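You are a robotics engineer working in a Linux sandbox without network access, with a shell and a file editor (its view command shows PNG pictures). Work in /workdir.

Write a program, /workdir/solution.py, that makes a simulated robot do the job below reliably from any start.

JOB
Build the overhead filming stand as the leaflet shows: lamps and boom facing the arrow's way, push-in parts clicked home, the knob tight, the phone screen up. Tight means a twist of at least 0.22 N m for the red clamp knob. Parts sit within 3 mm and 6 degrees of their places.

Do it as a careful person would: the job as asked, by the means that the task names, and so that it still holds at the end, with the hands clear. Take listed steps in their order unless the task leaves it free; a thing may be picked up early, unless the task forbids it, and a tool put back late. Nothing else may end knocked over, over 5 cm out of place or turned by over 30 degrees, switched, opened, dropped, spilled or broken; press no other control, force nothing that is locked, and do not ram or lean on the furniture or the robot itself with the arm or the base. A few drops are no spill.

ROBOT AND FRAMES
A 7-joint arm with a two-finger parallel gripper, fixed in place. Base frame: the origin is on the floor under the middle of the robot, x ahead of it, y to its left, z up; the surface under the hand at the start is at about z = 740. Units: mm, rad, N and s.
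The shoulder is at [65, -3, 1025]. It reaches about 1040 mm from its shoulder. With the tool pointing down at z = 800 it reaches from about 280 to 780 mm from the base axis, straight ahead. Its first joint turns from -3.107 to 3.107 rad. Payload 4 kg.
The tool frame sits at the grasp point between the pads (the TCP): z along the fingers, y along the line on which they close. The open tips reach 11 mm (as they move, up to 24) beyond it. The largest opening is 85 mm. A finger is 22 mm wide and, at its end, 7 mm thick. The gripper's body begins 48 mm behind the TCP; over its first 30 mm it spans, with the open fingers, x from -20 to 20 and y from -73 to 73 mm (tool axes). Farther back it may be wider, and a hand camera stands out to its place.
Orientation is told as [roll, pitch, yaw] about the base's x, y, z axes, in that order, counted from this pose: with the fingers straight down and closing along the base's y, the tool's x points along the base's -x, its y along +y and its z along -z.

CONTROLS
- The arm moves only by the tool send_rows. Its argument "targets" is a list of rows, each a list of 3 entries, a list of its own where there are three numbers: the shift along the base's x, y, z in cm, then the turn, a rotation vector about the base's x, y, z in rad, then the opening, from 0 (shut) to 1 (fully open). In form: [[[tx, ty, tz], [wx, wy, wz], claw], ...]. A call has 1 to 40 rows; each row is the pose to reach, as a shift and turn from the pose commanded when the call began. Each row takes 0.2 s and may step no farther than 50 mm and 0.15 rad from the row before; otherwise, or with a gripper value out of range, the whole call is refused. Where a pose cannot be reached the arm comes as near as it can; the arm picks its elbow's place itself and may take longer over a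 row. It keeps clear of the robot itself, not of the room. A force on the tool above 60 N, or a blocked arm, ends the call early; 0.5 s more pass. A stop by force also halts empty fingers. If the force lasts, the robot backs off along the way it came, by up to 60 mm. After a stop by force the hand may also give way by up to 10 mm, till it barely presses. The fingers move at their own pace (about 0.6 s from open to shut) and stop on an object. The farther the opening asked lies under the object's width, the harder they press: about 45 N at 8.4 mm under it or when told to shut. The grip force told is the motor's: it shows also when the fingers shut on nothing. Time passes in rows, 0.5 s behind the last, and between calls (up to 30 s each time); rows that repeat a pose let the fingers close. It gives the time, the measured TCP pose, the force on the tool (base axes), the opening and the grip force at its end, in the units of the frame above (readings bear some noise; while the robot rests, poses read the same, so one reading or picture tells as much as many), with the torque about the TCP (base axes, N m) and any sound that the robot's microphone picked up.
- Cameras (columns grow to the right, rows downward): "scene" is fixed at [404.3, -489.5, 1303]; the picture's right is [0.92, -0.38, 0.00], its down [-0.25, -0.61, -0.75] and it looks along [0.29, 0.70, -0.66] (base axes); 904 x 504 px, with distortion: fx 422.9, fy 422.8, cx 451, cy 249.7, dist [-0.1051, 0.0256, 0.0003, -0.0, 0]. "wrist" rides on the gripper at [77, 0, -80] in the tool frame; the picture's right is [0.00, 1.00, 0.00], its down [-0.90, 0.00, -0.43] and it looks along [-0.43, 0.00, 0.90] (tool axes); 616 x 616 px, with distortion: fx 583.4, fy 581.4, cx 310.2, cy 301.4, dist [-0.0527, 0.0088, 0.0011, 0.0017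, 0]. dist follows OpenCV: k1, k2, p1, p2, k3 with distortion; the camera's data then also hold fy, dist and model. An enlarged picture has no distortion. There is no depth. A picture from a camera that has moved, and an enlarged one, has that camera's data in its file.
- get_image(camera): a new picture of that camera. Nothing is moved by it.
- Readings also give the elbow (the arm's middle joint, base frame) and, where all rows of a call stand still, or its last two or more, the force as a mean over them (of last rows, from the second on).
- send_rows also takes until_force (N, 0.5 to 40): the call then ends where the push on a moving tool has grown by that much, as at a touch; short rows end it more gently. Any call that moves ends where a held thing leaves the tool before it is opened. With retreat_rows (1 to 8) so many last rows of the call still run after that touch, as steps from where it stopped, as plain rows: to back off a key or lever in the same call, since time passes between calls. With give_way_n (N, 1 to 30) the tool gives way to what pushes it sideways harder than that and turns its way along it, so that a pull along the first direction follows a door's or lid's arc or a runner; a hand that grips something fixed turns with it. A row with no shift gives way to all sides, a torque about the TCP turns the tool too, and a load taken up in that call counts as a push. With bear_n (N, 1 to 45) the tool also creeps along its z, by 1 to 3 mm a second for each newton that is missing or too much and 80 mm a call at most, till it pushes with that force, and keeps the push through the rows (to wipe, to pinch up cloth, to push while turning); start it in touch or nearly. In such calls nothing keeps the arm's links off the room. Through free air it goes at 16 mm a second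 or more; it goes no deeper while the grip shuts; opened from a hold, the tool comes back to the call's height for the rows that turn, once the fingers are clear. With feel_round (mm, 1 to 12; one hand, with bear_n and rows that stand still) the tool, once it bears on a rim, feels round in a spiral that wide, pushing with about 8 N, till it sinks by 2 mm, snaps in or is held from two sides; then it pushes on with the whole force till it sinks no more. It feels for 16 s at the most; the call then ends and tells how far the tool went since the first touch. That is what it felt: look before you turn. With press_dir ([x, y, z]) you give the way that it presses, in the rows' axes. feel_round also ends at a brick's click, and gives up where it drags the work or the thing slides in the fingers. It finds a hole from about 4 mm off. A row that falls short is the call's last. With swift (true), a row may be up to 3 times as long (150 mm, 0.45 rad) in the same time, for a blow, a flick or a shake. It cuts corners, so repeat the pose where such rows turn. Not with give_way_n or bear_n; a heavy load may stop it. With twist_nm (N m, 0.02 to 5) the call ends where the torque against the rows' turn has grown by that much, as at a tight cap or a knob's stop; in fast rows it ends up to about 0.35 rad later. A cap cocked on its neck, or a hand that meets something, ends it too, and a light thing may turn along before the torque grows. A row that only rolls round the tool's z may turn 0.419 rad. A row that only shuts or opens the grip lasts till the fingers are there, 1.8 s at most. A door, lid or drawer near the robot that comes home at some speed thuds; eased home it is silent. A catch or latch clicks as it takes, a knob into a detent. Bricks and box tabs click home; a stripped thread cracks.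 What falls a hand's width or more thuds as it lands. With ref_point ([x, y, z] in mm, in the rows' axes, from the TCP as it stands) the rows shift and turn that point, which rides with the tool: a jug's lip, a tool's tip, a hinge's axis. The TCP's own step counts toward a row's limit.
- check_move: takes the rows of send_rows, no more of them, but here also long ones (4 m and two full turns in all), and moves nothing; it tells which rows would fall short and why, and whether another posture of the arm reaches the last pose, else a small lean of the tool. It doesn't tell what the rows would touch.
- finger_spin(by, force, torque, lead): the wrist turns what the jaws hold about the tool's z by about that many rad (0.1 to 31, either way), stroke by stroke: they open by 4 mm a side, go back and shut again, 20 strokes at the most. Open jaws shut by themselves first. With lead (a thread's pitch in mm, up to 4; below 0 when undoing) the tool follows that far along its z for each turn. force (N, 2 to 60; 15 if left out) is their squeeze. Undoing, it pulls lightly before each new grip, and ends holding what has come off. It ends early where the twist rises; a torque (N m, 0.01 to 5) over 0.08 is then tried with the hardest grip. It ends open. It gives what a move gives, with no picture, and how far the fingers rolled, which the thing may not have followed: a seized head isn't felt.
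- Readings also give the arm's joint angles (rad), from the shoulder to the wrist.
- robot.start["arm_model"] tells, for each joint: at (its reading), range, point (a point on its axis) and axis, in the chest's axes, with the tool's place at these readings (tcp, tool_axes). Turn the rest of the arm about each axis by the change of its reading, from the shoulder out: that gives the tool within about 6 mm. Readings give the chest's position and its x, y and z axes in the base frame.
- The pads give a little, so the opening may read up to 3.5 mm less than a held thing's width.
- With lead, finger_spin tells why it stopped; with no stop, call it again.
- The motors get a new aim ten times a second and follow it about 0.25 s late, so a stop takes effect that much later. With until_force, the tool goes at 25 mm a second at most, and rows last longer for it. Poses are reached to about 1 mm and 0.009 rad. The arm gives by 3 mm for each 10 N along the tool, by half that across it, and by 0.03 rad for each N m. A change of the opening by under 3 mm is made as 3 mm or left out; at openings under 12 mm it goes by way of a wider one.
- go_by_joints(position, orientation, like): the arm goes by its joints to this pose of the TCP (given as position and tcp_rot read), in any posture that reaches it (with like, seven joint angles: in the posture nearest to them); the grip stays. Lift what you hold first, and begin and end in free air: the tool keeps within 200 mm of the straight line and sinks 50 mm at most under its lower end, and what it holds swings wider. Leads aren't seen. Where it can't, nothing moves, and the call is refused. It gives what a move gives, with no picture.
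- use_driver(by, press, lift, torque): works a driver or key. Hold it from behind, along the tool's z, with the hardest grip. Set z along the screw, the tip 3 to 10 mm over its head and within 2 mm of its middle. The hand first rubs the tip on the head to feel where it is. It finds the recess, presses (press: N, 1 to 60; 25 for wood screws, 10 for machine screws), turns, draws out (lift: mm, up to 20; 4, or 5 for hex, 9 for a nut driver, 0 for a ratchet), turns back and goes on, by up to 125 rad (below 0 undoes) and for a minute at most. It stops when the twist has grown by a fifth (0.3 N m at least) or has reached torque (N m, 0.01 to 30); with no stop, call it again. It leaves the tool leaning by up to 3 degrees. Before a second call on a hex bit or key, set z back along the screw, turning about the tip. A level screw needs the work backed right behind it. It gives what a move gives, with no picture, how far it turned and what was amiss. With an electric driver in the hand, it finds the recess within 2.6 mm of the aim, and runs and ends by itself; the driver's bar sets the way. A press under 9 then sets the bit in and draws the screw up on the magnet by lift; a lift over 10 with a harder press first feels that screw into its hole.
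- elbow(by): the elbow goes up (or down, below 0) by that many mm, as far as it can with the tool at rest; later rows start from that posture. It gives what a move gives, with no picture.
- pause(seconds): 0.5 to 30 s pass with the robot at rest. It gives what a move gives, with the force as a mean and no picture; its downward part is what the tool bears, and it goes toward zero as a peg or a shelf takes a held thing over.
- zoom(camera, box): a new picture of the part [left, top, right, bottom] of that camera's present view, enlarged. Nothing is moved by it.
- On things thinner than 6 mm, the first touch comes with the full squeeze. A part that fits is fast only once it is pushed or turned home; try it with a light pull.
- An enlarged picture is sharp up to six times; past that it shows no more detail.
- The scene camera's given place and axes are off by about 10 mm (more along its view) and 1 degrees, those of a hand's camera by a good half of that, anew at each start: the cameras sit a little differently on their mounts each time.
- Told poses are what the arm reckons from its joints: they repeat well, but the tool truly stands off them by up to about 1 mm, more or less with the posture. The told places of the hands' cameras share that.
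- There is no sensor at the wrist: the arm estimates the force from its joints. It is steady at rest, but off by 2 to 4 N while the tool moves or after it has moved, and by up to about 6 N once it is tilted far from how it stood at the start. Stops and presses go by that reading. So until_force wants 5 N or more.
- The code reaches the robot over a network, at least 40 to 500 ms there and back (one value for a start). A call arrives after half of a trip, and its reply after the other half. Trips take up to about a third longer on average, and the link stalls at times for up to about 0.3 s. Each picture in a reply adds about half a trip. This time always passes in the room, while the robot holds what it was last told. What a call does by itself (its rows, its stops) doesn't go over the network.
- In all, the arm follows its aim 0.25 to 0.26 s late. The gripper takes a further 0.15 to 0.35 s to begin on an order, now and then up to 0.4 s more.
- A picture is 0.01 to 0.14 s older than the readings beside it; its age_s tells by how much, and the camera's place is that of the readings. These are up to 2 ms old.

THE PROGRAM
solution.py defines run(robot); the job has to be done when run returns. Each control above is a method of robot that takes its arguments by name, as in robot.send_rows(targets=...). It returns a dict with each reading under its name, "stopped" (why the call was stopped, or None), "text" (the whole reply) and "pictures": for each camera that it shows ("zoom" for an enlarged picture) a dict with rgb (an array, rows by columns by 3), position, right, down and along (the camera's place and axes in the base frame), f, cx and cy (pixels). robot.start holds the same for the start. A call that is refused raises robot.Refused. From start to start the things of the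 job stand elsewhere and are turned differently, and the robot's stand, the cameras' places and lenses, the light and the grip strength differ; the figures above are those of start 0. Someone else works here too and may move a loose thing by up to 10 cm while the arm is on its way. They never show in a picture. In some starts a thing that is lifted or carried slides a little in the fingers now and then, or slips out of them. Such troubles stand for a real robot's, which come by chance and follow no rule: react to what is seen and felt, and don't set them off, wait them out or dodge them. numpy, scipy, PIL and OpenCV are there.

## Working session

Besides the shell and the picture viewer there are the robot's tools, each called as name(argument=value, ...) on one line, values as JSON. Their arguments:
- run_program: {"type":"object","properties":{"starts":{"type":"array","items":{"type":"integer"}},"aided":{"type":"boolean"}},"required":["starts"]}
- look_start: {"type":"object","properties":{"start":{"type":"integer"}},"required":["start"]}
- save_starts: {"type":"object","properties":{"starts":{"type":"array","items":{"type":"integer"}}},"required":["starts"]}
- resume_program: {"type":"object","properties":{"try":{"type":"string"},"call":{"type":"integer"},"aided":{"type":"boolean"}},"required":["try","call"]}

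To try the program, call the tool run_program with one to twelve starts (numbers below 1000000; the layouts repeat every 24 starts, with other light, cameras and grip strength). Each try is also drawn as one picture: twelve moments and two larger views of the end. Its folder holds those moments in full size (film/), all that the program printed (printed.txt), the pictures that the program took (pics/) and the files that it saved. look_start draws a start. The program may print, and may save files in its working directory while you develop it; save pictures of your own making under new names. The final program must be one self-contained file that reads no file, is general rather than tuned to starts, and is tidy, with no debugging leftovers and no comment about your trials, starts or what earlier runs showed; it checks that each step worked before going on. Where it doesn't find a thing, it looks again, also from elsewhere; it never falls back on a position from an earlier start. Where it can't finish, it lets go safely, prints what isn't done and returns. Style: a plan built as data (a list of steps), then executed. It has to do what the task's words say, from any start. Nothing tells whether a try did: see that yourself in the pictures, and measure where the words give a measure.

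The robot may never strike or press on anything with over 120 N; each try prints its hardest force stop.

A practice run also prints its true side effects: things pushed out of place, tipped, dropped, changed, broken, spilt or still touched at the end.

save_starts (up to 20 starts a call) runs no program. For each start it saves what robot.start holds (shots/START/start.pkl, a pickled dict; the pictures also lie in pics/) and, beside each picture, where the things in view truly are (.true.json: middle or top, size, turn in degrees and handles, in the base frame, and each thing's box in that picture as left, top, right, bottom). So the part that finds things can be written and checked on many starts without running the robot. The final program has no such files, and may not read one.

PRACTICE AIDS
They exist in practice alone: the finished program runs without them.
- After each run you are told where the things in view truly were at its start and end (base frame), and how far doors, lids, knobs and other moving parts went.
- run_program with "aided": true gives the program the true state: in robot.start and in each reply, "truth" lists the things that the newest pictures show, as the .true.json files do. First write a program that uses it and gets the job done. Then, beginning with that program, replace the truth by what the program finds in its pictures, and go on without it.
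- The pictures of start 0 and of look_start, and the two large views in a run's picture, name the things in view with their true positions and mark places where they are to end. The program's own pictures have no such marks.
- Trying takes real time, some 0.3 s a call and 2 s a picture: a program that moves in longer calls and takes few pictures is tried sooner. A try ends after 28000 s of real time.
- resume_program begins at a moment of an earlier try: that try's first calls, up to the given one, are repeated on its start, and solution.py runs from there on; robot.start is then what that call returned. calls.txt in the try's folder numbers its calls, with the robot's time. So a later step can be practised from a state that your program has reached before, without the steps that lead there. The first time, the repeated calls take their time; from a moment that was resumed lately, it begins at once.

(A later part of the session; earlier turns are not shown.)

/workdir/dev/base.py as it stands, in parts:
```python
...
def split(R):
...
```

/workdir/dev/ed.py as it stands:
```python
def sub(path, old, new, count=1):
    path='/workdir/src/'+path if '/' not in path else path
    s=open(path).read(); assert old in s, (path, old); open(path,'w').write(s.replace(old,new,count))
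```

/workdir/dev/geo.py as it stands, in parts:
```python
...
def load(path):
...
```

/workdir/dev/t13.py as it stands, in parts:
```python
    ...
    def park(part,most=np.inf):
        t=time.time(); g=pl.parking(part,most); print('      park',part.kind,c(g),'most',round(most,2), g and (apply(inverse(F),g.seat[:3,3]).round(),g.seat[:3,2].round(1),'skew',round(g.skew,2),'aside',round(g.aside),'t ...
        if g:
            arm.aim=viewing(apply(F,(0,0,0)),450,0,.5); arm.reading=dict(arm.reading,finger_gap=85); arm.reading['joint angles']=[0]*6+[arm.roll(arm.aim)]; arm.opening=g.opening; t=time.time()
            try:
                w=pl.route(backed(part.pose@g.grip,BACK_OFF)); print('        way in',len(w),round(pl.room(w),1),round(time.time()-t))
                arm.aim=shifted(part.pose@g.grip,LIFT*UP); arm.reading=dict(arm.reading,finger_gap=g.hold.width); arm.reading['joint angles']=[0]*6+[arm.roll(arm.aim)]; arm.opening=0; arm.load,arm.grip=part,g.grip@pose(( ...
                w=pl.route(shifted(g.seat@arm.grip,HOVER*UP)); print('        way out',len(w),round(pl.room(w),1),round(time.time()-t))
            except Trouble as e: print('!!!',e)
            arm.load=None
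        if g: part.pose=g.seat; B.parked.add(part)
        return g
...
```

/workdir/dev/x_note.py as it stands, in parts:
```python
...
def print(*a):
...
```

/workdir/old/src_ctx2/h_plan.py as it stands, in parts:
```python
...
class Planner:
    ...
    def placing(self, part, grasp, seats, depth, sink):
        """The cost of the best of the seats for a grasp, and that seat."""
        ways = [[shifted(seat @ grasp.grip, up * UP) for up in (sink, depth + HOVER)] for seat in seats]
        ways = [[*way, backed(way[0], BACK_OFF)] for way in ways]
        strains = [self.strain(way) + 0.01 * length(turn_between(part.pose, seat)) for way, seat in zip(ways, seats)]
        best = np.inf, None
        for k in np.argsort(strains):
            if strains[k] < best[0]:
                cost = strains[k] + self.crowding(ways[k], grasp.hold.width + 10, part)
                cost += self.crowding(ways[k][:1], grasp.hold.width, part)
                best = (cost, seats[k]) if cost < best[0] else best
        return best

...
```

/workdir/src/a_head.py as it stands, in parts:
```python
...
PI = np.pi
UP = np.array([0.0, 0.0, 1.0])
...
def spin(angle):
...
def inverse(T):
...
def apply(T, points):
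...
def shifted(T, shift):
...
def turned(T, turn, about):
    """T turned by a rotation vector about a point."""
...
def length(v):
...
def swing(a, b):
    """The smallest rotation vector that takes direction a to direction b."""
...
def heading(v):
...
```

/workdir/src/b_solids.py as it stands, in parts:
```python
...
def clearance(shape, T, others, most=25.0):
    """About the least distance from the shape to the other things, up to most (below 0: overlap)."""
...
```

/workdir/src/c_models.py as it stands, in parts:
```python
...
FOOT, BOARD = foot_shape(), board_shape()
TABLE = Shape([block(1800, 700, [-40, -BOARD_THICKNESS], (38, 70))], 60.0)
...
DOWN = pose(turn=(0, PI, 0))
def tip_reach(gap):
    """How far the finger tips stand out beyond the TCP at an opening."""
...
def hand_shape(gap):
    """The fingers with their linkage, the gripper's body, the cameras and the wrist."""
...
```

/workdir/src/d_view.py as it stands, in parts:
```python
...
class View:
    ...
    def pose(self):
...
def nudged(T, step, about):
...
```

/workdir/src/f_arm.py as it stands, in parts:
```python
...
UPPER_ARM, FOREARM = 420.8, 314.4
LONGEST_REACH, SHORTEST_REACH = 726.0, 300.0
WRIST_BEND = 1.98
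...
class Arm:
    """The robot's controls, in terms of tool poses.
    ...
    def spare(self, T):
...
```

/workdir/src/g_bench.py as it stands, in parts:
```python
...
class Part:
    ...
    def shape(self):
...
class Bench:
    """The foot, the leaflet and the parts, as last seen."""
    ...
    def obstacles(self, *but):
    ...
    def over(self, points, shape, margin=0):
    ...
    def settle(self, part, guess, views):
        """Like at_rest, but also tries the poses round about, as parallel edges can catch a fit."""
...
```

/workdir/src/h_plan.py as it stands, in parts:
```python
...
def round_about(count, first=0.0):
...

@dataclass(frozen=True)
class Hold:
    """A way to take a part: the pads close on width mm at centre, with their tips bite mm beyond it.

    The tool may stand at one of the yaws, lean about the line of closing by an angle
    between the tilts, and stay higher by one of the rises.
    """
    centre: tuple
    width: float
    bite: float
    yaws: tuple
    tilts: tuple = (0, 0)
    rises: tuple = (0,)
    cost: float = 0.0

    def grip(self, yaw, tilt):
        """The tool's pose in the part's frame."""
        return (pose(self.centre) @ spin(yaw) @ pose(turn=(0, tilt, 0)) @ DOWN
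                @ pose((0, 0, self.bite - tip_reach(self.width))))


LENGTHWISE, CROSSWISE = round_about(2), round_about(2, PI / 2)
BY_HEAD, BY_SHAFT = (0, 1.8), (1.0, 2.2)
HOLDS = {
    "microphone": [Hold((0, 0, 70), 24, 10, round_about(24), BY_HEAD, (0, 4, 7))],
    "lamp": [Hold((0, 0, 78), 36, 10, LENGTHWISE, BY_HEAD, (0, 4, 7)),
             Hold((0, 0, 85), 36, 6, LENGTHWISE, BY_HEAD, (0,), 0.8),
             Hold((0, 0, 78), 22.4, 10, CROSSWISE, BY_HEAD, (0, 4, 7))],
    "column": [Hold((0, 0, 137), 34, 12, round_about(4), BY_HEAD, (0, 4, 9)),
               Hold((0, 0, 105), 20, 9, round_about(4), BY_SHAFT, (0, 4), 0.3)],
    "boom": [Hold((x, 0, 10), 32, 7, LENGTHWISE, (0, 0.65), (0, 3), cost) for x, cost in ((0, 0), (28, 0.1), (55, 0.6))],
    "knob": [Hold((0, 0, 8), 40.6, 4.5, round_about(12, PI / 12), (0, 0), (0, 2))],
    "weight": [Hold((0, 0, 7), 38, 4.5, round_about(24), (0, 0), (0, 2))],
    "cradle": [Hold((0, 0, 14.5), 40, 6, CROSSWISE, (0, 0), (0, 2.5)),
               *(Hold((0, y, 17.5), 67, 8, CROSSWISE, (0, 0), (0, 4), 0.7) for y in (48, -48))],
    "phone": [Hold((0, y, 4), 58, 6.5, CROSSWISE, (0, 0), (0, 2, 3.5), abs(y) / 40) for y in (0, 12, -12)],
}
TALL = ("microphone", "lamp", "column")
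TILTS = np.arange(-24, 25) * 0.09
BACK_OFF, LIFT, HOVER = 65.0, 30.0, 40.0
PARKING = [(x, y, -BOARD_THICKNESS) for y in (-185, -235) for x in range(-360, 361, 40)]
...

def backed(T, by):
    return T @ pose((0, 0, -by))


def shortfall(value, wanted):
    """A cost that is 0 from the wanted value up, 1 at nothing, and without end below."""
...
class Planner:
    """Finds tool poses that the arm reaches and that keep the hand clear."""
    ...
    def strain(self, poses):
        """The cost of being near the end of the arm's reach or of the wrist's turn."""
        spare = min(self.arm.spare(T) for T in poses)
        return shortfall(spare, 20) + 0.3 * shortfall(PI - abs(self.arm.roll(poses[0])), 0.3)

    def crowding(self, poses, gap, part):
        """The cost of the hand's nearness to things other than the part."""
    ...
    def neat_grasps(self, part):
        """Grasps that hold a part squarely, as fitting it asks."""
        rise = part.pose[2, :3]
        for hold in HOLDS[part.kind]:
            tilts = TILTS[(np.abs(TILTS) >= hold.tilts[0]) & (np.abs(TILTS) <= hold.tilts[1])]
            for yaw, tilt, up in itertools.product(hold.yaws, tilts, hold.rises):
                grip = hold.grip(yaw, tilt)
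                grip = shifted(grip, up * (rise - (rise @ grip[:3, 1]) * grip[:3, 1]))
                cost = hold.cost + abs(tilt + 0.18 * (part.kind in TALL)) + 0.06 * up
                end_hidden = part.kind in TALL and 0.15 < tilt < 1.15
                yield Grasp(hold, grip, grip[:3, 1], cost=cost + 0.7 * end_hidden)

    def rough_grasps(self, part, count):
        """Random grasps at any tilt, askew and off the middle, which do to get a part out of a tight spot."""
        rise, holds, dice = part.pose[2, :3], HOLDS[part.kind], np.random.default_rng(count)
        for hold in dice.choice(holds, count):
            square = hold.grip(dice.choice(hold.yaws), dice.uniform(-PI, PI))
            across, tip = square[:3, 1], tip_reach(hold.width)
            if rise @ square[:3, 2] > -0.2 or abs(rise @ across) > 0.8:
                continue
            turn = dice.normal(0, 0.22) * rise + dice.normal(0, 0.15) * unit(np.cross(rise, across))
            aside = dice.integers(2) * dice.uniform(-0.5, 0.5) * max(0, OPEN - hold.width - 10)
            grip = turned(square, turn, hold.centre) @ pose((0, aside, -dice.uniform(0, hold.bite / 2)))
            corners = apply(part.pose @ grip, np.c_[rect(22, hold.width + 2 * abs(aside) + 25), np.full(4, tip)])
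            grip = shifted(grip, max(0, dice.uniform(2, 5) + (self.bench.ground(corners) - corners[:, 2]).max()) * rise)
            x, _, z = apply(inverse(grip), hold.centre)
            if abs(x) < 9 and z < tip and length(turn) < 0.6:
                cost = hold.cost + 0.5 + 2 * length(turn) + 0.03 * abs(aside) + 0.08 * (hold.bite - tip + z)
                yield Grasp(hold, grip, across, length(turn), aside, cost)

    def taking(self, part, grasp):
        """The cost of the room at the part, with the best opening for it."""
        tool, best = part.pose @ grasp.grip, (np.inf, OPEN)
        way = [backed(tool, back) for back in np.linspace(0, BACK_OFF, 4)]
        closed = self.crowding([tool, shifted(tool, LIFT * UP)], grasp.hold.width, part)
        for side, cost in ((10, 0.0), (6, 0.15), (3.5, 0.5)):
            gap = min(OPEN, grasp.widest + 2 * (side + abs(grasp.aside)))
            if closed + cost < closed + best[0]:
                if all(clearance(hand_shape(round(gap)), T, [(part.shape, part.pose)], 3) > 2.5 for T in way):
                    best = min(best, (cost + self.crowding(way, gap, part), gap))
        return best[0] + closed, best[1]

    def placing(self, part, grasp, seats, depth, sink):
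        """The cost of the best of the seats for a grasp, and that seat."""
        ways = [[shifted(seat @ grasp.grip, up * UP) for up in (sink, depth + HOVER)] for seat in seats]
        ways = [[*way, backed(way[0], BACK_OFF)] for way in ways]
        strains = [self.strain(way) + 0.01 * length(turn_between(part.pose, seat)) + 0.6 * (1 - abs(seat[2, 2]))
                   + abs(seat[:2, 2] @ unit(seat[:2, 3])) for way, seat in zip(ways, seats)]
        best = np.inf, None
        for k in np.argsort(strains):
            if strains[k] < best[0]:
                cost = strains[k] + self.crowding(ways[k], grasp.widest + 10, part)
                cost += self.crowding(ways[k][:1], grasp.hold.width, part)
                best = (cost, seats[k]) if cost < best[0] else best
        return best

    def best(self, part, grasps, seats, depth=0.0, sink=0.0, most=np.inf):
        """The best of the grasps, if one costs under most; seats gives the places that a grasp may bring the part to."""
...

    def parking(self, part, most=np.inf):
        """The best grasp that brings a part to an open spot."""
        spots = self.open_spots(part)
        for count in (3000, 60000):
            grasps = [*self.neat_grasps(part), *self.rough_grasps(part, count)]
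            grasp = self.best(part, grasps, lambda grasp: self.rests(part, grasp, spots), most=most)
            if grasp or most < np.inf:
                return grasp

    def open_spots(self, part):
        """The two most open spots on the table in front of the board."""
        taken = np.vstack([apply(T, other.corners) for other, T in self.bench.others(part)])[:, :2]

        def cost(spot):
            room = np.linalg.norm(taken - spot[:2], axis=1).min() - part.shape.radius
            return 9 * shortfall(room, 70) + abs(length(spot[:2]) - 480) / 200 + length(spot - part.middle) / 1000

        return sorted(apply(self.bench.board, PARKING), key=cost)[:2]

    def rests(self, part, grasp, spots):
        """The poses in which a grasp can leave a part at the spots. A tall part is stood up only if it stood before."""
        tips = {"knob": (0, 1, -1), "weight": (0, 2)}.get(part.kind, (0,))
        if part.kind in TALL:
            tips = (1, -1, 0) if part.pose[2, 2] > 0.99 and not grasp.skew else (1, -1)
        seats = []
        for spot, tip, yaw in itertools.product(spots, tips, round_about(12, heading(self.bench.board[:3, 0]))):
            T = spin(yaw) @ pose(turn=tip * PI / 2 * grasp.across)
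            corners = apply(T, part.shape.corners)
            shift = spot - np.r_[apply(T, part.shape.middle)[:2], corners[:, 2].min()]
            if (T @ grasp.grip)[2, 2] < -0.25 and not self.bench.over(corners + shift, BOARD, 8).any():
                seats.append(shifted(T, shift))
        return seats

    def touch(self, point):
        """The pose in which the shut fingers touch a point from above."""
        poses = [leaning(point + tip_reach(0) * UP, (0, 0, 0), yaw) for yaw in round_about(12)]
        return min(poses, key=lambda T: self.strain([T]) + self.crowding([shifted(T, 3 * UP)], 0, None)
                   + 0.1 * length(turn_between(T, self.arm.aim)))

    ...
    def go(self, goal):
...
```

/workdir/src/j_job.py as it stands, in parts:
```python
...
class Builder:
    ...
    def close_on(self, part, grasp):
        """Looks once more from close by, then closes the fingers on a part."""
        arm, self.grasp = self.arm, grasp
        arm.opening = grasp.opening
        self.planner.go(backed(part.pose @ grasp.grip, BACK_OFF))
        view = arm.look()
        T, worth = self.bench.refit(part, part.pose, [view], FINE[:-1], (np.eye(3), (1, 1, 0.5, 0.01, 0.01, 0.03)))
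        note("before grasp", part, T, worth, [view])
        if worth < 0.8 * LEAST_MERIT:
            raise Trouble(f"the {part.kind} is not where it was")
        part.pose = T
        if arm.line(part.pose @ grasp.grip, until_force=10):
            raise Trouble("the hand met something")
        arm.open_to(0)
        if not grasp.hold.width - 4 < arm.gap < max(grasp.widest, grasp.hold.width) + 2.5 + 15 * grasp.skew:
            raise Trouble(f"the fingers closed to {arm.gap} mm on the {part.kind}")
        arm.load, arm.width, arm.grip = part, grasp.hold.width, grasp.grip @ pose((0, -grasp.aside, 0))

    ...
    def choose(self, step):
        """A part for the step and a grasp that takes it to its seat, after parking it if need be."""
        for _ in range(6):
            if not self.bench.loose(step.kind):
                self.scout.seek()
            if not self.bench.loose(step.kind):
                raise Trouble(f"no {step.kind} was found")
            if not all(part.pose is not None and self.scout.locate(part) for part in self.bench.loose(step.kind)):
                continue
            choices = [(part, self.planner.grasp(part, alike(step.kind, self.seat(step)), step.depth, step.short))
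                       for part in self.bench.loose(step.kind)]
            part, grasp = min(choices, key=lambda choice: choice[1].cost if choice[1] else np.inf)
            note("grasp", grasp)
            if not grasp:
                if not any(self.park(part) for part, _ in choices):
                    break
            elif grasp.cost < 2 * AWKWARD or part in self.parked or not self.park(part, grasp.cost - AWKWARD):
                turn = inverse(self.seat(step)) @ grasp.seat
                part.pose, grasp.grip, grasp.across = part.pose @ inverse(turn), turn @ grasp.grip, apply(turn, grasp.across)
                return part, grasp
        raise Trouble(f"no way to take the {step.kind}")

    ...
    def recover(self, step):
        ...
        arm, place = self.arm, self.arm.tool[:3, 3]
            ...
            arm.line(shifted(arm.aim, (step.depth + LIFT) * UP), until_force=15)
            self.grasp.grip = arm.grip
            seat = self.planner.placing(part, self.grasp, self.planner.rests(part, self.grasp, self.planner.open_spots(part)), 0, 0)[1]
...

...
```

```bash
cd /workdir; python3 - <<'E'
exec(open('dev/ed.py').read())
f='h_plan.py'
sub(f,'''    The tool may stand at one of the yaws, lean about the line of closing by an angle
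    between the tilts, and stay higher by one of the rises.
''','''    The tool may stand at one of the yaws, lean about the line of closing by an angle
    between the tilts, and stay higher by one of the rises. With a roll it comes from the part's side.
''')
sub(f,'''    cost: float = 0.0

    def grip(self''','''    cost: float = 0.0
    roll: float = 0.0

    def grip(self''')
sub(f,'''(pose(self.centre) @ spin(yaw) @ pose(turn=(0, tilt, 0)) @ DOWN
                @ pose(''','''(pose(self.centre) @ spin(yaw) @ pose(turn=(self.roll, 0, 0)) @ pose(turn=(0, tilt, 0)) @ DOWN
                @ pose(''')
sub(f,'''TALL = (''','''SPARE_HOLDS = {  # for parts that have fallen
    "microphone": [Hold((0, 0, 35), 15, 5, round_about(24), cost=0.3)],
    "lamp": [Hold((0, 0, 45), 16, 5, round_about(24), cost=0.3)],
    "boom": [Hold((122, 0, 10), 32, 5, LENGTHWISE),
             *(Hold((30, 0, 10), 20, 0, LENGTHWISE, roll=roll) for roll in CROSSWISE)],
    "cradle": [Hold((0, 0, 5), 14, 5, LENGTHWISE)],
    "phone": [Hold((0, y, 4), 58, 3, CROSSWISE) for y in (45, -45)],
}
TALL = (''')
s=open('src/h_plan.py').read()
a=s.index('@dataclass\nclass Grasp'); b=s.index('def backed(')
s=s[:a]+'''@dataclass
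class Grasp:
    """The tool's pose in a part's frame, the opening to come with, and where the part is to go.

    The pads may stand off the hold's faces by the angle skew, and their middle aside mm off the part's;
    held is the tool's pose in the part's frame once the fingers have drawn the part square.
    """
    hold: Hold
    grip: np.ndarray
    held: np.ndarray
    cost: float = 0.0
    opening: float = OPEN
    skew: float = 0.0
    aside: float = 0.0
    seat: np.ndarray = None

    @property
    def widest(self):
        return self.hold.width * np.cos(self.skew) + 22 * np.sin(self.skew)


def tilts_to_leave(part, grasp):
    """The tilts at which a grasp may put a part on the table.

    A tall part is stood up only if it stood before. One that lies the wrong way up may be left
    on an edge, leaning so far that it settles the right way up.
    """
    axis, angles = grasp.held[:3, 1], [0]
    if part.kind in TALL:
        angles = [PI / 2, -PI / 2] + [0] * bool(part.pose[2, 2] > 0.99 and not grasp.skew)
    elif part.kind == "weight":
        angles = [0, PI]
    elif grasp.hold.roll:
        axis, angles = np.array([1, 0, 0]), [0.75, -0.75]
    elif part.pose[2, 2] < 0.5:
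        angles = [0, 1.17, -1.17]
    return [pose(turn=angle * axis) for angle in angles]


'''+s[b:]
a=s.index('    def rough_grasps('); b=s.index('    def taking(')
s=s[:a]+'''    def rough_grasps(self, part, count, dice):
        """Grasps eased from random square ones, which do to get a part out of a tight spot or to turn it over."""
        holds, found = HOLDS[part.kind] + SPARE_HOLDS.get(part.kind, []), []
        for hold in dice.choice(holds, 100 * count):
            square = hold.grip(dice.choice(hold.yaws), dice.uniform(-PI, PI))
            tool, tilts = part.pose @ square, tilts_to_leave(part, Grasp(hold, square, square))
            if tool[2, 2] < -0.5 and abs(tool[2, 1]) < 0.45 and min((T @ square)[2, 2] for T in tilts) < -0.1:
                found.append((hold, square, round(min(OPEN, hold.width + dice.choice((12, 22, 50))))))
        return [self.eased(part, *seed) for seed in found[:count]]

    def eased(self, part, hold, square, opening):
        """The grasp near a square one that leaves room all round, by going askew, off the middle and less deep."""
        across, tip, own = square[:3, 1], tip_reach(hold.width), [(part.shape, part.pose)]
        offsets = (part.shape.skin - hold.centre) @ across
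        faces = [part.shape.skin[np.abs(offsets - side * hold.width / 2) < 0.7] for side in (1, -1)]
        fixed, delicate = self.bench.obstacles(part), self.bench.delicate(part)

        def grasp_at(x):
            grip = nudged(square, x / [1, 1, 1, 50, 50, 50], hold.centre)
            pad, turn = apply(grip, (0, 0, tip - 8)), swing(grip[:3, 1], across)
            aside = (hold.centre - pad) @ across
            grasp = Grasp(hold, grip, shifted(turned(grip, turn, pad), aside * across), 0, opening, length(turn) + 1e-6, aside)
            sides = [apply(inverse(grip), face) for face in faces]
            bite = min(np.minimum(11 - np.abs(side[:, 0]), tip - side[:, 2]).max(initial=-50) for side in sides)
            grasp.cost = hold.cost + 0.5 + 2 * grasp.skew + 0.03 * abs(aside) + shortfall(bite - 2.5, 7)
            return grasp, bite

        def lacks(x):
            grasp, bite = grasp_at(x)
            tool, hand, shut = part.pose @ grasp.grip, hand_shape(opening), hand_shape(round(hold.width + 10))
            way = [*((hand, backed(tool, back)) for back in np.linspace(0, BACK_OFF, 4)), (shut, shifted(tool, LIFT * UP))]
            steepness = -max(tool[2, 2], min((T @ grasp.held)[2, 2] for T in tilts_to_leave(part, grasp)))
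            margins = [bite - 3, 40 * (steepness - 0.28), 30 * (0.65 - grasp.skew),
                       clearance(shut, part.pose @ grasp.held, own, 4) - 1.5,
                       *(clearance(hand, T, own, 5) - 2.5 for _, T in way[:-1])]
            for body, T in way:
                margins += [self.arm.spare(T), clearance(body, T, fixed, 3) - 0.5, clearance(body, T, delicate, 5) - 2]
            return np.r_[(2 - np.array(margins)).clip(0), 1.5 * grasp.skew, 0.02 * grasp.aside, 0.1 * max(0, 10 - bite)]

        return grasp_at(least_squares(lambda x: lacks(x - 100), np.full(6, 100.0), diff_step=0.003, max_nfev=20, ftol=0.01).x - 100)[0]

'''+s[b:]
a=s.index('    def parking('); b=s.index('    def open_spots(')
s=s[:a]+'''    def parking(self, part, most=np.inf):
        """The best grasp that brings a part to an open spot."""
        spots, dice = self.open_spots(part), np.random.default_rng(int(self.arm.reading["t"]))
        tries = 4 if most == np.inf else int(most > 2)
        for grasps in (self.rough_grasps(part, 10, dice) if k else self.neat_grasps(part) for k in range(1 + tries)):
            grasp = self.best(part, grasps, lambda grasp: self.rests(part, grasp, spots), most=most)
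            if grasp:
                return grasp

'''+s[b:]
a=s.index('    def rests('); b=s.index('    def touch(')
s=s[:a]+'''    def rests(self, part, grasp, spots):
        """The poses in which a grasp can leave a part at the spots, with room on the table for it to settle."""
        bench, seats = self.bench, []
        tilts = [T for T in tilts_to_leave(part, grasp) if (T @ grasp.held)[2, 2] < -0.25]
        for spot, tilt, yaw in itertools.product(spots, tilts, round_about(12, heading(bench.board[:3, 0]))):
            T = spin(yaw) @ tilt
            corners = apply(T, part.shape.corners)
            shift = spot - np.r_[apply(T, part.shape.middle)[:2], corners[:, 2].min()]
            settled = spot - 2 * part.shape.radius * T[:3, 2] * (T[2, 2] > 0.1)
            if bench.over([settled], TABLE, -15)[0] and not bench.over(corners + shift, BOARD, 8).any():
                seats.append(shifted(T, shift))
        return seats

'''+s[b:]
open('src/h_plan.py','w').write(s)
sub(f,'yield Grasp(hold, grip, grip[:3, 1], cost=cost + 0.7 * end_hidden)','yield Grasp(hold, grip, grip, cost + 0.7 * end_hidden)')
sub(f,'''        for side, cost in ((10, 0.0), (6, 0.15), (3.5, 0.5)):
            gap = min(OPEN, grasp.widest + 2 * (side + abs(grasp.aside)))
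''','''        gaps = [(grasp.opening, 0)] if grasp.skew else [(grasp.hold.width + 2 * side, cost) for side, cost in SIDE_ROOM]
        for gap, cost in ((min(OPEN, gap), cost) for gap, cost in gaps):
''')
sub(f,'BACK_OFF, LIFT, HOVER =','SIDE_ROOM = ((10, 0.0), (6, 0.15), (3.5, 0.5))  # mm beside the part as the fingers come, and what so little costs\nBACK_OFF, LIFT, HOVER =')
sub(f,'shifted(seat @ grasp.grip, up * UP)','shifted(seat @ grasp.held, up * UP)')
sub(f,'self.crowding(ways[k], grasp.widest + 10, part)','self.crowding(ways[k], grasp.hold.width + 10, part)')
sub('f_arm.py','LONGEST_REACH, SHORTEST_REACH = 726.0','LONGEST_REACH, SHORTEST_REACH = 730.0')
sub(f,'shortfall(spare, 20)','shortfall(spare, 24)')
j='j_job.py'
sub(j,'grasp.grip @ pose((0, -grasp.aside, 0))','grasp.held')
sub(j,'''part.pose, grasp.grip, grasp.across = part.pose @ inverse(turn), turn @ grasp.grip, apply(turn, grasp.across)''','''part.pose, grasp.grip, grasp.held = part.pose @ inverse(turn), turn @ grasp.grip, turn @ grasp.held''')
sub(j,'self.grasp.grip = arm.grip','self.grasp.held = arm.grip')
sub('/workdir/dev/t13.py','g.grip@pose((0,-g.aside,0))','g.held')
E
cat > dev/t35.py <<'E'
exec(open('/workdir/dev/lib.py').read())
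import time
def note(*a): pass
C=pickle.load(open('dev/calib.pkl','rb'))
class R:
    def __init__(s,n): s.start=pickle.load(open(f'shots/{n}/start.pkl','rb'))
def world(s):
    F,m,L=C[s]; b=Bench(F); b.leaflet=L; arm=Arm(R(s)); pl=Planner(arm,b)
    for p,(k,T) in zip(b.parts[1:],pickle.load(open(f'dev/bench{s}.pkl','rb'))[-10:]): p.pose=T
    return b,arm,pl
def tell(pl,p,g):
    T=p.pose@g.grip
    return f"cost {g.cost:.2f} w{g.hold.width} open {g.opening} skew {g.skew:.2f} aside {g.aside:.0f} z {T[:3,2].round(2)} x {T[:3,0].round(2)} pad at {apply(g.grip,(0,0,tip_reach(g.hold.width))).round()} spare {pl.arm.spare(T):.0f}"
if __name__=='__main__':
    b,arm,pl=world(0); p=[q for q in b.parts if q.kind=='lamp' and q.pose[2,2]<.5][0]
    t=time.time(); G=pl.rough_grasps(p,20,np.random.default_rng(int(sys.argv[1]))); print(time.time()-t)
    for g in G: print(tell(pl,p,g),'take',np.round(pl.taking(p,g)[0],2))
E
export OMP_NUM_THREADS=1; (timeout 500 python3 dev/t35.py 1 > /tmp/a.txt 2>&1 &  timeout 500 python3 dev/t35.py 2 > /tmp/b.txt 2>&1; wait); cat /tmp/a.txt /tmp/b.txt
```

```text
24.263073205947876
cost inf w36 open 85 skew 0.63 aside 75 z [ 0.28  0.11 -0.95] x [ 0.79 -0.6   0.16] pad at [-121.   76.  200.] spare 12 take inf
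cost inf w36 open 48 skew 0.09 aside 4 z [ 0.91 -0.09 -0.41] x [ 0.4  -0.06  0.91] pad at [37.  4. 54.] spare 69 take inf
cost inf w36 open 58 skew 0.20 aside 33 z [ 0.81  0.12 -0.57] x [0.56 0.14 0.82] pad at [16. 34. 79.] spare 84 take inf
cost inf w36 open 85 skew 0.74 aside 50 z [ 0.49  0.05 -0.87] x [0.64 0.66 0.4 ] pad at [ -7.  51. 112.] spare 2 take inf
cost inf w36 open 58 skew 0.70 aside -14 z [ 0.41  0.6  -0.69] x [ 0.91 -0.24  0.33] pad at [-7. -9. 75.] spare 8 take inf
cost inf w36 open 85 skew 1.19 aside 3 z [ 0.32  0.63 -0.71] x [-0.65  0.69  0.32] pad at [  7.   2. 108.] spare 11 take inf
cost inf w36 open 58 skew 1.17 aside -16 z [ 0.41  0.89 -0.2 ] x [-0.76  0.22 -0.61] pad at [49. 23. 76.] spare -2 take inf
cost inf w36 open 58 skew 0.94 aside -75 z [ 0.69  0.72 -0.09] x [ 0.23 -0.33 -0.92] pad at [149.  80. 150.] spare 148 take inf
cost inf w36 open 85 skew 1.95 aside -174 z [ 0.84 -0.    0.54] x [ 0.21  0.92 -0.32] pad at [  -0. -174.  145.] spare 35 take inf
cost 1.66 w36 open 58 skew 0.10 aside -3 z [ 0.55 -0.1  -0.83] x [-0.83  0.06 -0.56] pad at [-1.  3. 86.] spare -1 take inf
cost inf w36 open 48 skew 1.20 aside -218 z [ 0.73  0.64 -0.24] x [-0.38  0.67  0.64] pad at [ 113. -212.   62.] spare 90 take inf
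cost inf w36 open 58 skew 0.68 aside -91 z [ 0.25  0.12 -0.96] x [ 0.76 -0.63  0.12] pad at [-199.  -90.  129.] spare -14 take inf
cost inf w36 open 85 skew 0.96 aside -46 z [ 0.23  0.64 -0.73] x [-0.83  0.52  0.2 ] pad at [-151.   51.  140.] spare -15 take inf
cost inf w36 open 85 skew 0.94 aside -87 z [ 0.08 -0.79 -0.6 ] x [ 0.99  0.12 -0.03] pad at [-112.  -93.  382.] spare 13 take inf
cost 0.81 w36 open 48 skew 0.12 aside 2 z [ 0.61 -0.13 -0.78] x [ 0.79 -0.04  0.62] pad at [-9.  1. 75.] spare 0 take inf
cost 8.39 w36 open 58 skew 0.70 aside -189 z [ 0.46 -0.65 -0.6 ] x [ 0.75 -0.09  0.66] pad at [  10. -195.  114.] spare 1 take inf
cost inf w36 open 85 skew 0.22 aside 1 z [ 0.56 -0.1  -0.83] x [-0.83 -0.18 -0.53] pad at [15. -2. 86.] spare 1 take inf
cost inf w36 open 58 skew 0.67 aside 10 z [ 0.77 -0.36 -0.52] x [0.63 0.5  0.59] pad at [11.  7. 72.] spare -0 take inf
cost inf w36 open 48 skew 1.86 aside -129 z [ 0.66 -0.54  0.52] x [0.61 0.79 0.03] pad at [  93. -133.  157.] spare -1 take inf
cost 4.19 w36 open 85 skew 0.20 aside -54 z [ 0.63 -0.07 -0.77] x [-0.77 -0.17 -0.61] pad at [ 0. 54. 87.] spare 3 take 1.9
21.973744869232178
cost 1.76 w36 open 85 skew 0.18 aside 3 z [ 0.63 -0.14 -0.77] x [0.78 0.11 0.62] pad at [-1.  2. 68.] spare -2 take inf
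cost inf w36 open 85 skew 0.67 aside 91 z [ 0.27  0.54 -0.8 ] x [-0.94  0.32 -0.1 ] pad at [-70. -87. 112.] spare -0 take inf
cost inf w36 open 58 skew 0.65 aside 55 z [ 0.23  0.57 -0.79] x [-0.97  0.22 -0.13] pad at [100. -50. 146.] spare 19 take inf
cost inf w36 open 85 skew 0.22 aside 14 z [ 0.56 -0.07 -0.83] x [ 0.8  -0.22  0.56] pad at [-17.  13.  92.] spare 4 take inf
cost 4.61 w36 open 58 skew 0.44 aside -107 z [ 0.62  0.4  -0.68] x [-0.77  0.14 -0.62] pad at [-16. 111.  44.] spare -1 take inf
cost inf w36 open 58 skew 0.37 aside 52 z [ 0.79 -0.08 -0.61] x [ 0.54 -0.36  0.76] pad at [-39.  51.  42.] spare 2 take inf
cost inf w36 open 58 skew 0.60 aside 96 z [ 0.29  0.03 -0.96] x [-0.78  0.58 -0.21] pad at [-10. -95. 151.] spare 25 take inf
cost 4.54 w36 open 85 skew 0.57 aside -77 z [ 0.25  0.24 -0.94] x [ 0.86 -0.5   0.1 ] pad at [-34. -75. 127.] spare 2 take inf
cost inf w36 open 85 skew 0.74 aside 42 z [ 0.35  0.31 -0.88] x [-0.79  0.61 -0.1 ] pad at [-10. -39.  95.] spare 1 take inf
cost inf w36 open 85 skew 0.42 aside 7 z [ 0.78 -0.35 -0.53] x [ 0.46 -0.25  0.85] pad at [ -5.   4. 100.] spare 24 take inf
cost inf w36 open 58 skew 0.61 aside 34 z [ 0.37  0.43 -0.83] x [-0.9   0.39 -0.2 ] pad at [ -4. -30.  86.] spare 1 take inf
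cost inf w36 open 58 skew 0.69 aside -104 z [ 0.48 -0.41 -0.78] x [-0.84 -0.47 -0.27] pad at [-114.  101.  281.] spare 0 take inf
cost inf w36 open 58 skew 0.07 aside 3 z [ 0.76 -0.08 -0.64] x [0.65 0.02 0.76] pad at [  0.   2. 117.] spare 88 take inf
cost inf w36 open 58 skew 0.15 aside -0 z [ 0.44  0.13 -0.89] x [ 0.9  -0.07  0.44] pad at [158.   1. 137.] spare 19 take 2.34
cost inf w36 open 48 skew 0.45 aside -25 z [ 0.48  0.42 -0.77] x [ 0.87 -0.12  0.48] pad at [  1. -22.  52.] spare 2 take inf
cost inf w36 open 48 skew 0.73 aside -0 z [ 0.77 -0.43 -0.47] x [0.64 0.51 0.58] pad at [23. -4. 84.] spare 0 take inf
cost inf w36 open 48 skew 0.74 aside 192 z [ 0.24  0.29 -0.93] x [-0.72 -0.59 -0.37] pad at [  42. -189.  134.] spare 16 take inf
cost inf w36 open 58 skew 2.44 aside 86 z [ 0.72  0.59 -0.36] x [ 0.58 -0.25  0.78] pad at [-61. -81. -20.] spare -6 take inf
cost inf w36 open 48 skew 1.33 aside -15 z [ 0.8  -0.54 -0.27] x [-0.58 -0.81 -0.11] pad at [-140.   10.  206.] spare -3 take inf
cost inf w36 open 85 skew 1.85 aside -37 z [ 0.34 -0.1  -0.94] x [0.31 0.95 0.01] pad at [-32.  36. 182.] spare 3 take inf
```

```bash
cd /workdir; python3 - <<'E'
exec(open('dev/ed.py').read())
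f='h_plan.py'
sub(f,'grasp_at(least_squares(lambda x: lacks(x - 100), np.full(6, 100.0), diff_step=0.003, max_nfev=20, ftol=0.01).x - 100)[0]','grasp_at(least_squares(lacks, np.zeros(6), x_scale=6.0, max_nfev=40, ftol=0.002).x)[0]')
sub(f,'30 * (0.65 - grasp.skew),','30 * (0.65 - grasp.skew),\n                       (opening - hold.width) / 2 - abs(grasp.aside),')
sub(f,'+ shortfall(bite - 2.5, 7)','+ shortfall(bite - 2.5, 7)\n            grasp.cost += np.inf if abs(aside) > (opening - hold.width) / 2 else 0')
E
export OMP_NUM_THREADS=1; (timeout 500 python3 dev/t35.py 1 > /tmp/a.txt 2>&1 &  timeout 500 python3 dev/t35.py 2 > /tmp/b.txt 2>&1; wait); cat /tmp/a.txt /tmp/b.txt
```

```text
27.630372285842896
cost 1.61 w36 open 85 skew 0.23 aside 22 z [ 0.58 -0.03 -0.82] x [0.8  0.21 0.56] pad at [-8. 21. 80.] spare 1 take inf
cost 0.75 w36 open 48 skew 0.09 aside 2 z [ 0.75 -0.1  -0.66] x [0.66 0.01 0.75] pad at [ 3.  1. 74.] spare 44 take inf
cost 1.32 w36 open 58 skew 0.01 aside 0 z [ 0.79 -0.02 -0.61] x [ 0.61 -0.01  0.79] pad at [-4.  0. 80.] spare 73 take inf
cost inf w36 open 85 skew 0.52 aside 9 z [ 0.6  -0.09 -0.79] x [0.73 0.48 0.49] pad at [10.  8. 68.] spare -5 take inf
cost inf w36 open 58 skew 0.79 aside -3 z [ 0.48  0.67 -0.57] x [ 0.86 -0.23  0.46] pad at [ 8.  3. 50.] spare 4 take inf
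cost inf w36 open 85 skew 1.21 aside -5 z [ 0.52  0.8  -0.3 ] x [-0.86  0.48 -0.19] pad at [-8. 12. 44.] spare -5 take inf
cost inf w36 open 58 skew 1.20 aside 12 z [0.79 0.6  0.12] x [-0.46  0.71 -0.53] pad at [-52.  -7.  26.] spare -8 take inf
cost inf w36 open 58 skew 0.90 aside -9 z [ 0.59  0.77 -0.24] x [-0.35 -0.03 -0.94] pad at [ 7. 15. 23.] spare -2 take inf
cost inf w36 open 85 skew 0.90 aside -21 z [ 0.61 -0.29 -0.74] x [ 0.34 -0.74  0.58] pad at [  5. -24. 110.] spare 19 take inf
cost 1.74 w36 open 58 skew 0.12 aside -6 z [ 0.76 -0.14 -0.64] x [-0.64  0.02 -0.77] pad at [-2.  5. 80.] spare 43 take inf
cost inf w36 open 48 skew 0.90 aside 2 z [ 0.46  0.73 -0.5 ] x [ 0.88 -0.28  0.39] pad at [16.  8. 53.] spare 0 take inf
cost inf w36 open 58 skew 0.75 aside -14 z [ 0.57  0.61 -0.54] x [ 0.8  -0.28  0.53] pad at [12. -9. 64.] spare 49 take inf
cost inf w36 open 85 skew 0.52 aside 15 z [ 0.68 -0.4  -0.62] x [-0.52  0.33 -0.79] pad at [ 27. -18.  92.] spare 0 take inf
cost inf w36 open 85 skew 0.62 aside 25 z [ 0.71 -0.24 -0.66] x [0.67 0.52 0.53] pad at [ 9. 23. 75.] spare 1 take inf
cost 0.77 w36 open 48 skew 0.11 aside 2 z [ 0.76 -0.12 -0.63] x [ 0.64 -0.03  0.77] pad at [-9.  1. 70.] spare 41 take inf
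cost inf w36 open 58 skew 1.03 aside 1 z [ 0.44  0.71 -0.55] x [ 0.87 -0.49  0.08] pad at [14.  7. 54.] spare -2 take inf
cost 1.93 w36 open 85 skew 0.13 aside -12 z [ 0.67 -0.08 -0.73] x [-0.74 -0.1  -0.67] pad at [-10.  12.  51.] spare 1 take inf
cost inf w36 open 58 skew 0.23 aside 13 z [ 0.84 -0.25 -0.49] x [ 0.5  -0.01  0.87] pad at [ 5. 11. 33.] spare -0 take inf
cost inf w36 open 48 skew 1.04 aside 9 z [ 0.55  0.82 -0.18] x [ 0.62 -0.25  0.74] pad at [-3. 16. 36.] spare -13 take inf
cost 1.61 w36 open 85 skew 0.13 aside 2 z [ 0.61 -0.14 -0.78] x [-0.79  0.01 -0.62] pad at [-4. -3. 74.] spare 0 take inf
25.970398426055908
cost 1.63 w36 open 85 skew 0.11 aside 4 z [ 0.6  -0.12 -0.79] x [ 0.79 -0.04  0.61] pad at [-7.  3. 78.] spare 3 take inf
cost inf w36 open 85 skew 0.55 aside 39 z [ 0.42  0.36 -0.84] x [-0.88  0.39 -0.27] pad at [ -8. -36.  71.] spare 1 take inf
cost inf w36 open 58 skew 1.00 aside -12 z [ 0.47  0.77 -0.43] x [-0.87  0.33 -0.36] pad at [27. 18. 47.] spare -4 take inf
cost 0.82 w36 open 85 skew 0.13 aside 2 z [ 0.64 -0.13 -0.75] x [0.76 0.03 0.65] pad at [-10.   1.  64.] spare 1 take inf
cost inf w36 open 58 skew 0.40 aside -16 z [ 0.79 -0.2  -0.58] x [-0.61 -0.33 -0.72] pad at [ 9. 14. 33.] spare -4 take inf
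cost 1.48 w36 open 58 skew 0.08 aside 1 z [ 0.84 -0.09 -0.54] x [ 0.54 -0.03  0.84] pad at [-5.  0. 81.] spare 73 take inf
cost inf w36 open 58 skew 0.49 aside -16 z [ 0.74 -0.32 -0.59] x [-0.67 -0.34 -0.66] pad at [ 7. 13. 75.] spare -1 take inf
cost inf w36 open 85 skew 0.23 aside -29 z [ 0.41  0.21 -0.89] x [ 0.91 -0.07  0.41] pad at [-54. -27.  81.] spare -5 take inf
cost inf w36 open 85 skew 0.55 aside 23 z [ 0.6  -0.19 -0.78] x [-0.62  0.5  -0.6 ] pad at [ -4. -25. 130.] spare 50 take inf
cost 1.64 w36 open 85 skew 0.13 aside -3 z [ 0.74 -0.14 -0.66] x [ 0.66 -0.03  0.75] pad at [-8. -4. 82.] spare 45 take inf
cost inf w36 open 58 skew 1.13 aside 9 z [ 0.45  0.76 -0.47] x [-0.87  0.49 -0.04] pad at [ 6. -3. 54.] spare -3 take inf
cost inf w36 open 58 skew 0.23 aside -17 z [ 0.75 -0.24 -0.62] x [-0.64 -0.01 -0.77] pad at [12. 15. 56.] spare -2 take inf
cost 0.75 w36 open 58 skew 0.10 aside 2 z [ 0.74 -0.11 -0.66] x [ 0.66 -0.01  0.75] pad at [-5.  1. 73.] spare 39 take inf
cost 1.23 w36 open 58 skew 0.22 aside -9 z [ 0.69 -0.23 -0.69] x [ 0.69 -0.07  0.72] pad at [-11. -11.  57.] spare -2 take inf
cost inf w36 open 48 skew 0.96 aside -4 z [ 0.42  0.77 -0.48] x [ 0.89 -0.26  0.36] pad at [ 9.  3. 64.] spare -2 take inf
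cost inf w36 open 48 skew 0.18 aside 10 z [ 0.85 -0.19 -0.49] x [ 0.5  -0.01  0.87] pad at [-1.  9. 12.] spare -4 take inf
cost inf w36 open 48 skew 1.05 aside -3 z [ 0.67 -0.3  -0.68] x [-0.55 -0.81 -0.19] pad at [19.  0. 85.] spare 1 take inf
cost inf w36 open 58 skew 0.82 aside -13 z [ 0.66 -0.25 -0.7 ] x [-0.64 -0.68 -0.36] pad at [ 6. 11. 85.] spare -0 take inf
cost inf w36 open 48 skew 1.54 aside -4 z [ 0.52  0.82 -0.24] x [-0.77  0.57  0.29] pad at [-3. 10. 48.] spare -4 take inf
cost 0.94 w36 open 85 skew 0.14 aside -6 z [ 0.61 -0.14 -0.78] x [-0.78  0.05 -0.62] pad at [-1.  5. 81.] spare 5 take inf
```

```bash
cd /workdir; cat > dev/t36.py <<'E'
exec(open('/workdir/dev/t35.py').read().split("if __name__")[0])
b,arm,pl=world(0); part=[q for q in b.parts if q.kind=='lamp' and q.pose[2,2]<.5][0]
src=open('src/h_plan.py').read(); a=src.index('    def eased('); e=src.index('        return grasp_at(least')
import textwrap
exec(textwrap.dedent(src[a:e]+'        return grasp_at, lacks\n').replace('return np.r_[(2 -','lacks.m=np.array(margins); return np.r_[(2 -'))
rng=np.random.default_rng(int(sys.argv[1])); hold=HOLDS['lamp'][1]
for yaw in hold.yaws:
  for tilt in np.arange(-3,3,.2):
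    sq=hold.grip(yaw,tilt); T=part.pose@sq
    if not(-.7<T[2,2]<-.56 and T[0,2]>0): continue
    for opening in (85,66):
        ga,la=eased(pl,part,hold,sq,opening)
        X=rng.normal(0,1,(150,6))*[5,12,5,12,8,12]; t=time.time()
        X=sorted(X,key=lambda x:(la(x)**2).sum())[:3]
        r=min((least_squares(lambda x:la(x+x0),np.zeros(6),x_scale=4.,max_nfev=60,ftol=.001) for x0 in X for _ in [globals().__setitem__('x0',x0)]),key=lambda r:r.cost) if 0 else None
        best=None
        for x0 in X:
            r=least_squares(lambda x:la(x+x0),np.zeros(6),x_scale=4.,max_nfev=60,ftol=.001)
            if best is None or r.cost<best[0]: best=r.cost,r.x+x0
        g,bite=ga(best[1]); la(best[1]); print(round(best[0],1),tell(pl,part,g),'\n    ',la.m.round(1),round(time.time()-t),flush=True)
E
export OMP_NUM_THREADS=1; (timeout 500 python3 dev/t36.py 1 > /tmp/a.txt 2>&1 &  timeout 500 python3 dev/t36.py 2 > /tmp/b.txt 2>&1; wait); cat /tmp/a.txt /tmp/b.txt
```

```text
306.7 cost inf w36 open 85 skew 0.57 aside -10 z [ 0.76 -0.37 -0.54] x [-0.65 -0.4  -0.65] pad at [ 2.  7. 79.] spare -3 
     [ -3.1  10.4   2.3  14.3   2.5   2.5   2.5   2.5   2.5  -3.2 -14.   -5.7   6.8  -3.8  -5.3  16.2  -3.8  -5.3  25.1   2.5   1.5  -0.1  -2.7  -4.2] 9
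88.1 cost inf w36 open 66 skew 0.46 aside -19 z [ 0.74 -0.28 -0.61] x [-0.67 -0.34 -0.65] pad at [ 6. 17. 71.] spare -0 
     [-6.2 13.4  5.7 -4.5  2.5  1.4  2.5  2.5  2.5 -0.3 -3.   0.3 10.7  1.8  0.3 21.2  1.8  0.3 31.2  2.5  1.1  1.6 -0.6 -2.1] 11
23.6 cost inf w36 open 85 skew 0.31 aside 25 z [ 0.77 -0.31 -0.56] x [0.6  0.05 0.79] pad at [ 5. 23. 74.] spare -1 
     [-1.  11.3 10.3 -0.8  2.5  2.5  2.5  2.5  2.5 -0.5  1.  -0.5 10.4  0.9 -0.6 20.8  0.9 -0.6 30.7  2.5  3.   2.1  2.5  3. ] 10
24.0 cost inf w36 open 66 skew 0.32 aside 16 z [ 0.76 -0.33 -0.56] x [ 0.58 -0.04  0.81] pad at [ 5. 14. 77.] spare 1 
     [-0.4 11.2  9.8 -1.5  2.5 -1.2  2.5  2.5  2.5  0.9  2.5  1.5 11.4  2.5  1.5 21.5  2.5  1.9 31.   2.5  3.   3.5 -0.1 -1.6] 8
149.5 cost inf w36 open 85 skew 0.29 aside -33 z [ 0.7  -0.2  -0.69] x [-0.65  0.23 -0.72] pad at [10. 31. 72.] spare -2 
     [ 0.4 16.3 10.9 -8.2  2.5  2.5  2.5  2.5  2.5 -2.2 -2.2 -3.7  8.9 -2.2 -3.7 19.4 -2.5 -4.  29.5  2.1  0.6 -1.5  2.5  1.6] 10
111.1 cost inf w36 open 66 skew 0.26 aside -21 z [ 0.69 -0.26 -0.68] x [-0.71 -0.06 -0.7 ] pad at [-0. 19. 82.] spare -1 
     [ 0.5 15.8 11.7 -5.7  2.5 -2.7  2.5  2.5  2.5 -0.5 -3.1 -0.8  9.8  0.2 -1.3 19.6  0.2 -1.3 28.9  2.5  2.   0.8 -3.  -4.5] 9
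18.4 cost inf w36 open 85 skew 0.29 aside 25 z [ 0.76 -0.3  -0.58] x [0.61 0.01 0.79] pad at [-1. 23. 74.] spare -0 
     [ 3.8 12.  10.9 -0.8  2.5  0.6  2.5  2.5  2.5 -0.1  0.1 -0.3 10.9  1.2 -0.3 21.5  1.  -0.5 31.6  2.5  3.   2.5  2.5  3. ] 12
25.2 cost inf w36 open 66 skew 0.32 aside 15 z [ 0.76 -0.33 -0.56] x [ 0.58 -0.04  0.81] pad at [ 4. 13. 75.] spare 1 
     [ 1.5 11.1  9.8 -0.4  2.5 -2.2  2.5  2.5  2.5  0.7  2.5  1.6 11.3  2.5  1.6 21.5  2.5  1.6 31.1  2.5  3.   3.4 -0.7 -2.2] 11
```

```bash
cd /workdir; ls; wc -l src/*; cat dev/build.py; cat dev/ed.py
```

```text
dev
old
pics
runs
shots
solution.py
src
start0
   93 src/a_head.py
  157 src/b_solids.py
  151 src/c_models.py
  225 src/d_view.py
   44 src/e_search.py
  110 src/e_search2.py
  184 src/f_arm.py
  191 src/g_bench.py
  331 src/h_plan.py
  121 src/i_scout.py
  442 src/j_job.py
 2049 total
"""build.py [resume state file] -> debug solution.py ; build.py final -> clean solution.py"""
import glob,sys,re
s=''.join(open(f).read().rstrip()+'\n\n\n' for f in sorted(glob.glob('/workdir/src/*.py')))
s=re.sub(r'\n{4,}','\n\n\n',s)
if sys.argv[1:]==['final']:
    s=re.sub(r'^ *note\(.*\)\n','',s,flags=re.M)
else:
    s+=f'RESUME = {(sys.argv[1:] or [None])[0]!r}\n'+open('/workdir/dev/x_note.py').read()
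open('/workdir/solution.py','w').write(s.rstrip()+'\n')
compile(s,'solution.py','exec')
def sub(path, old, new, count=1):
    path='/workdir/src/'+path if '/' not in path else path
    s=open(path).read(); assert old in s, (path, old); open(path,'w').write(s.replace(old,new,count))
```

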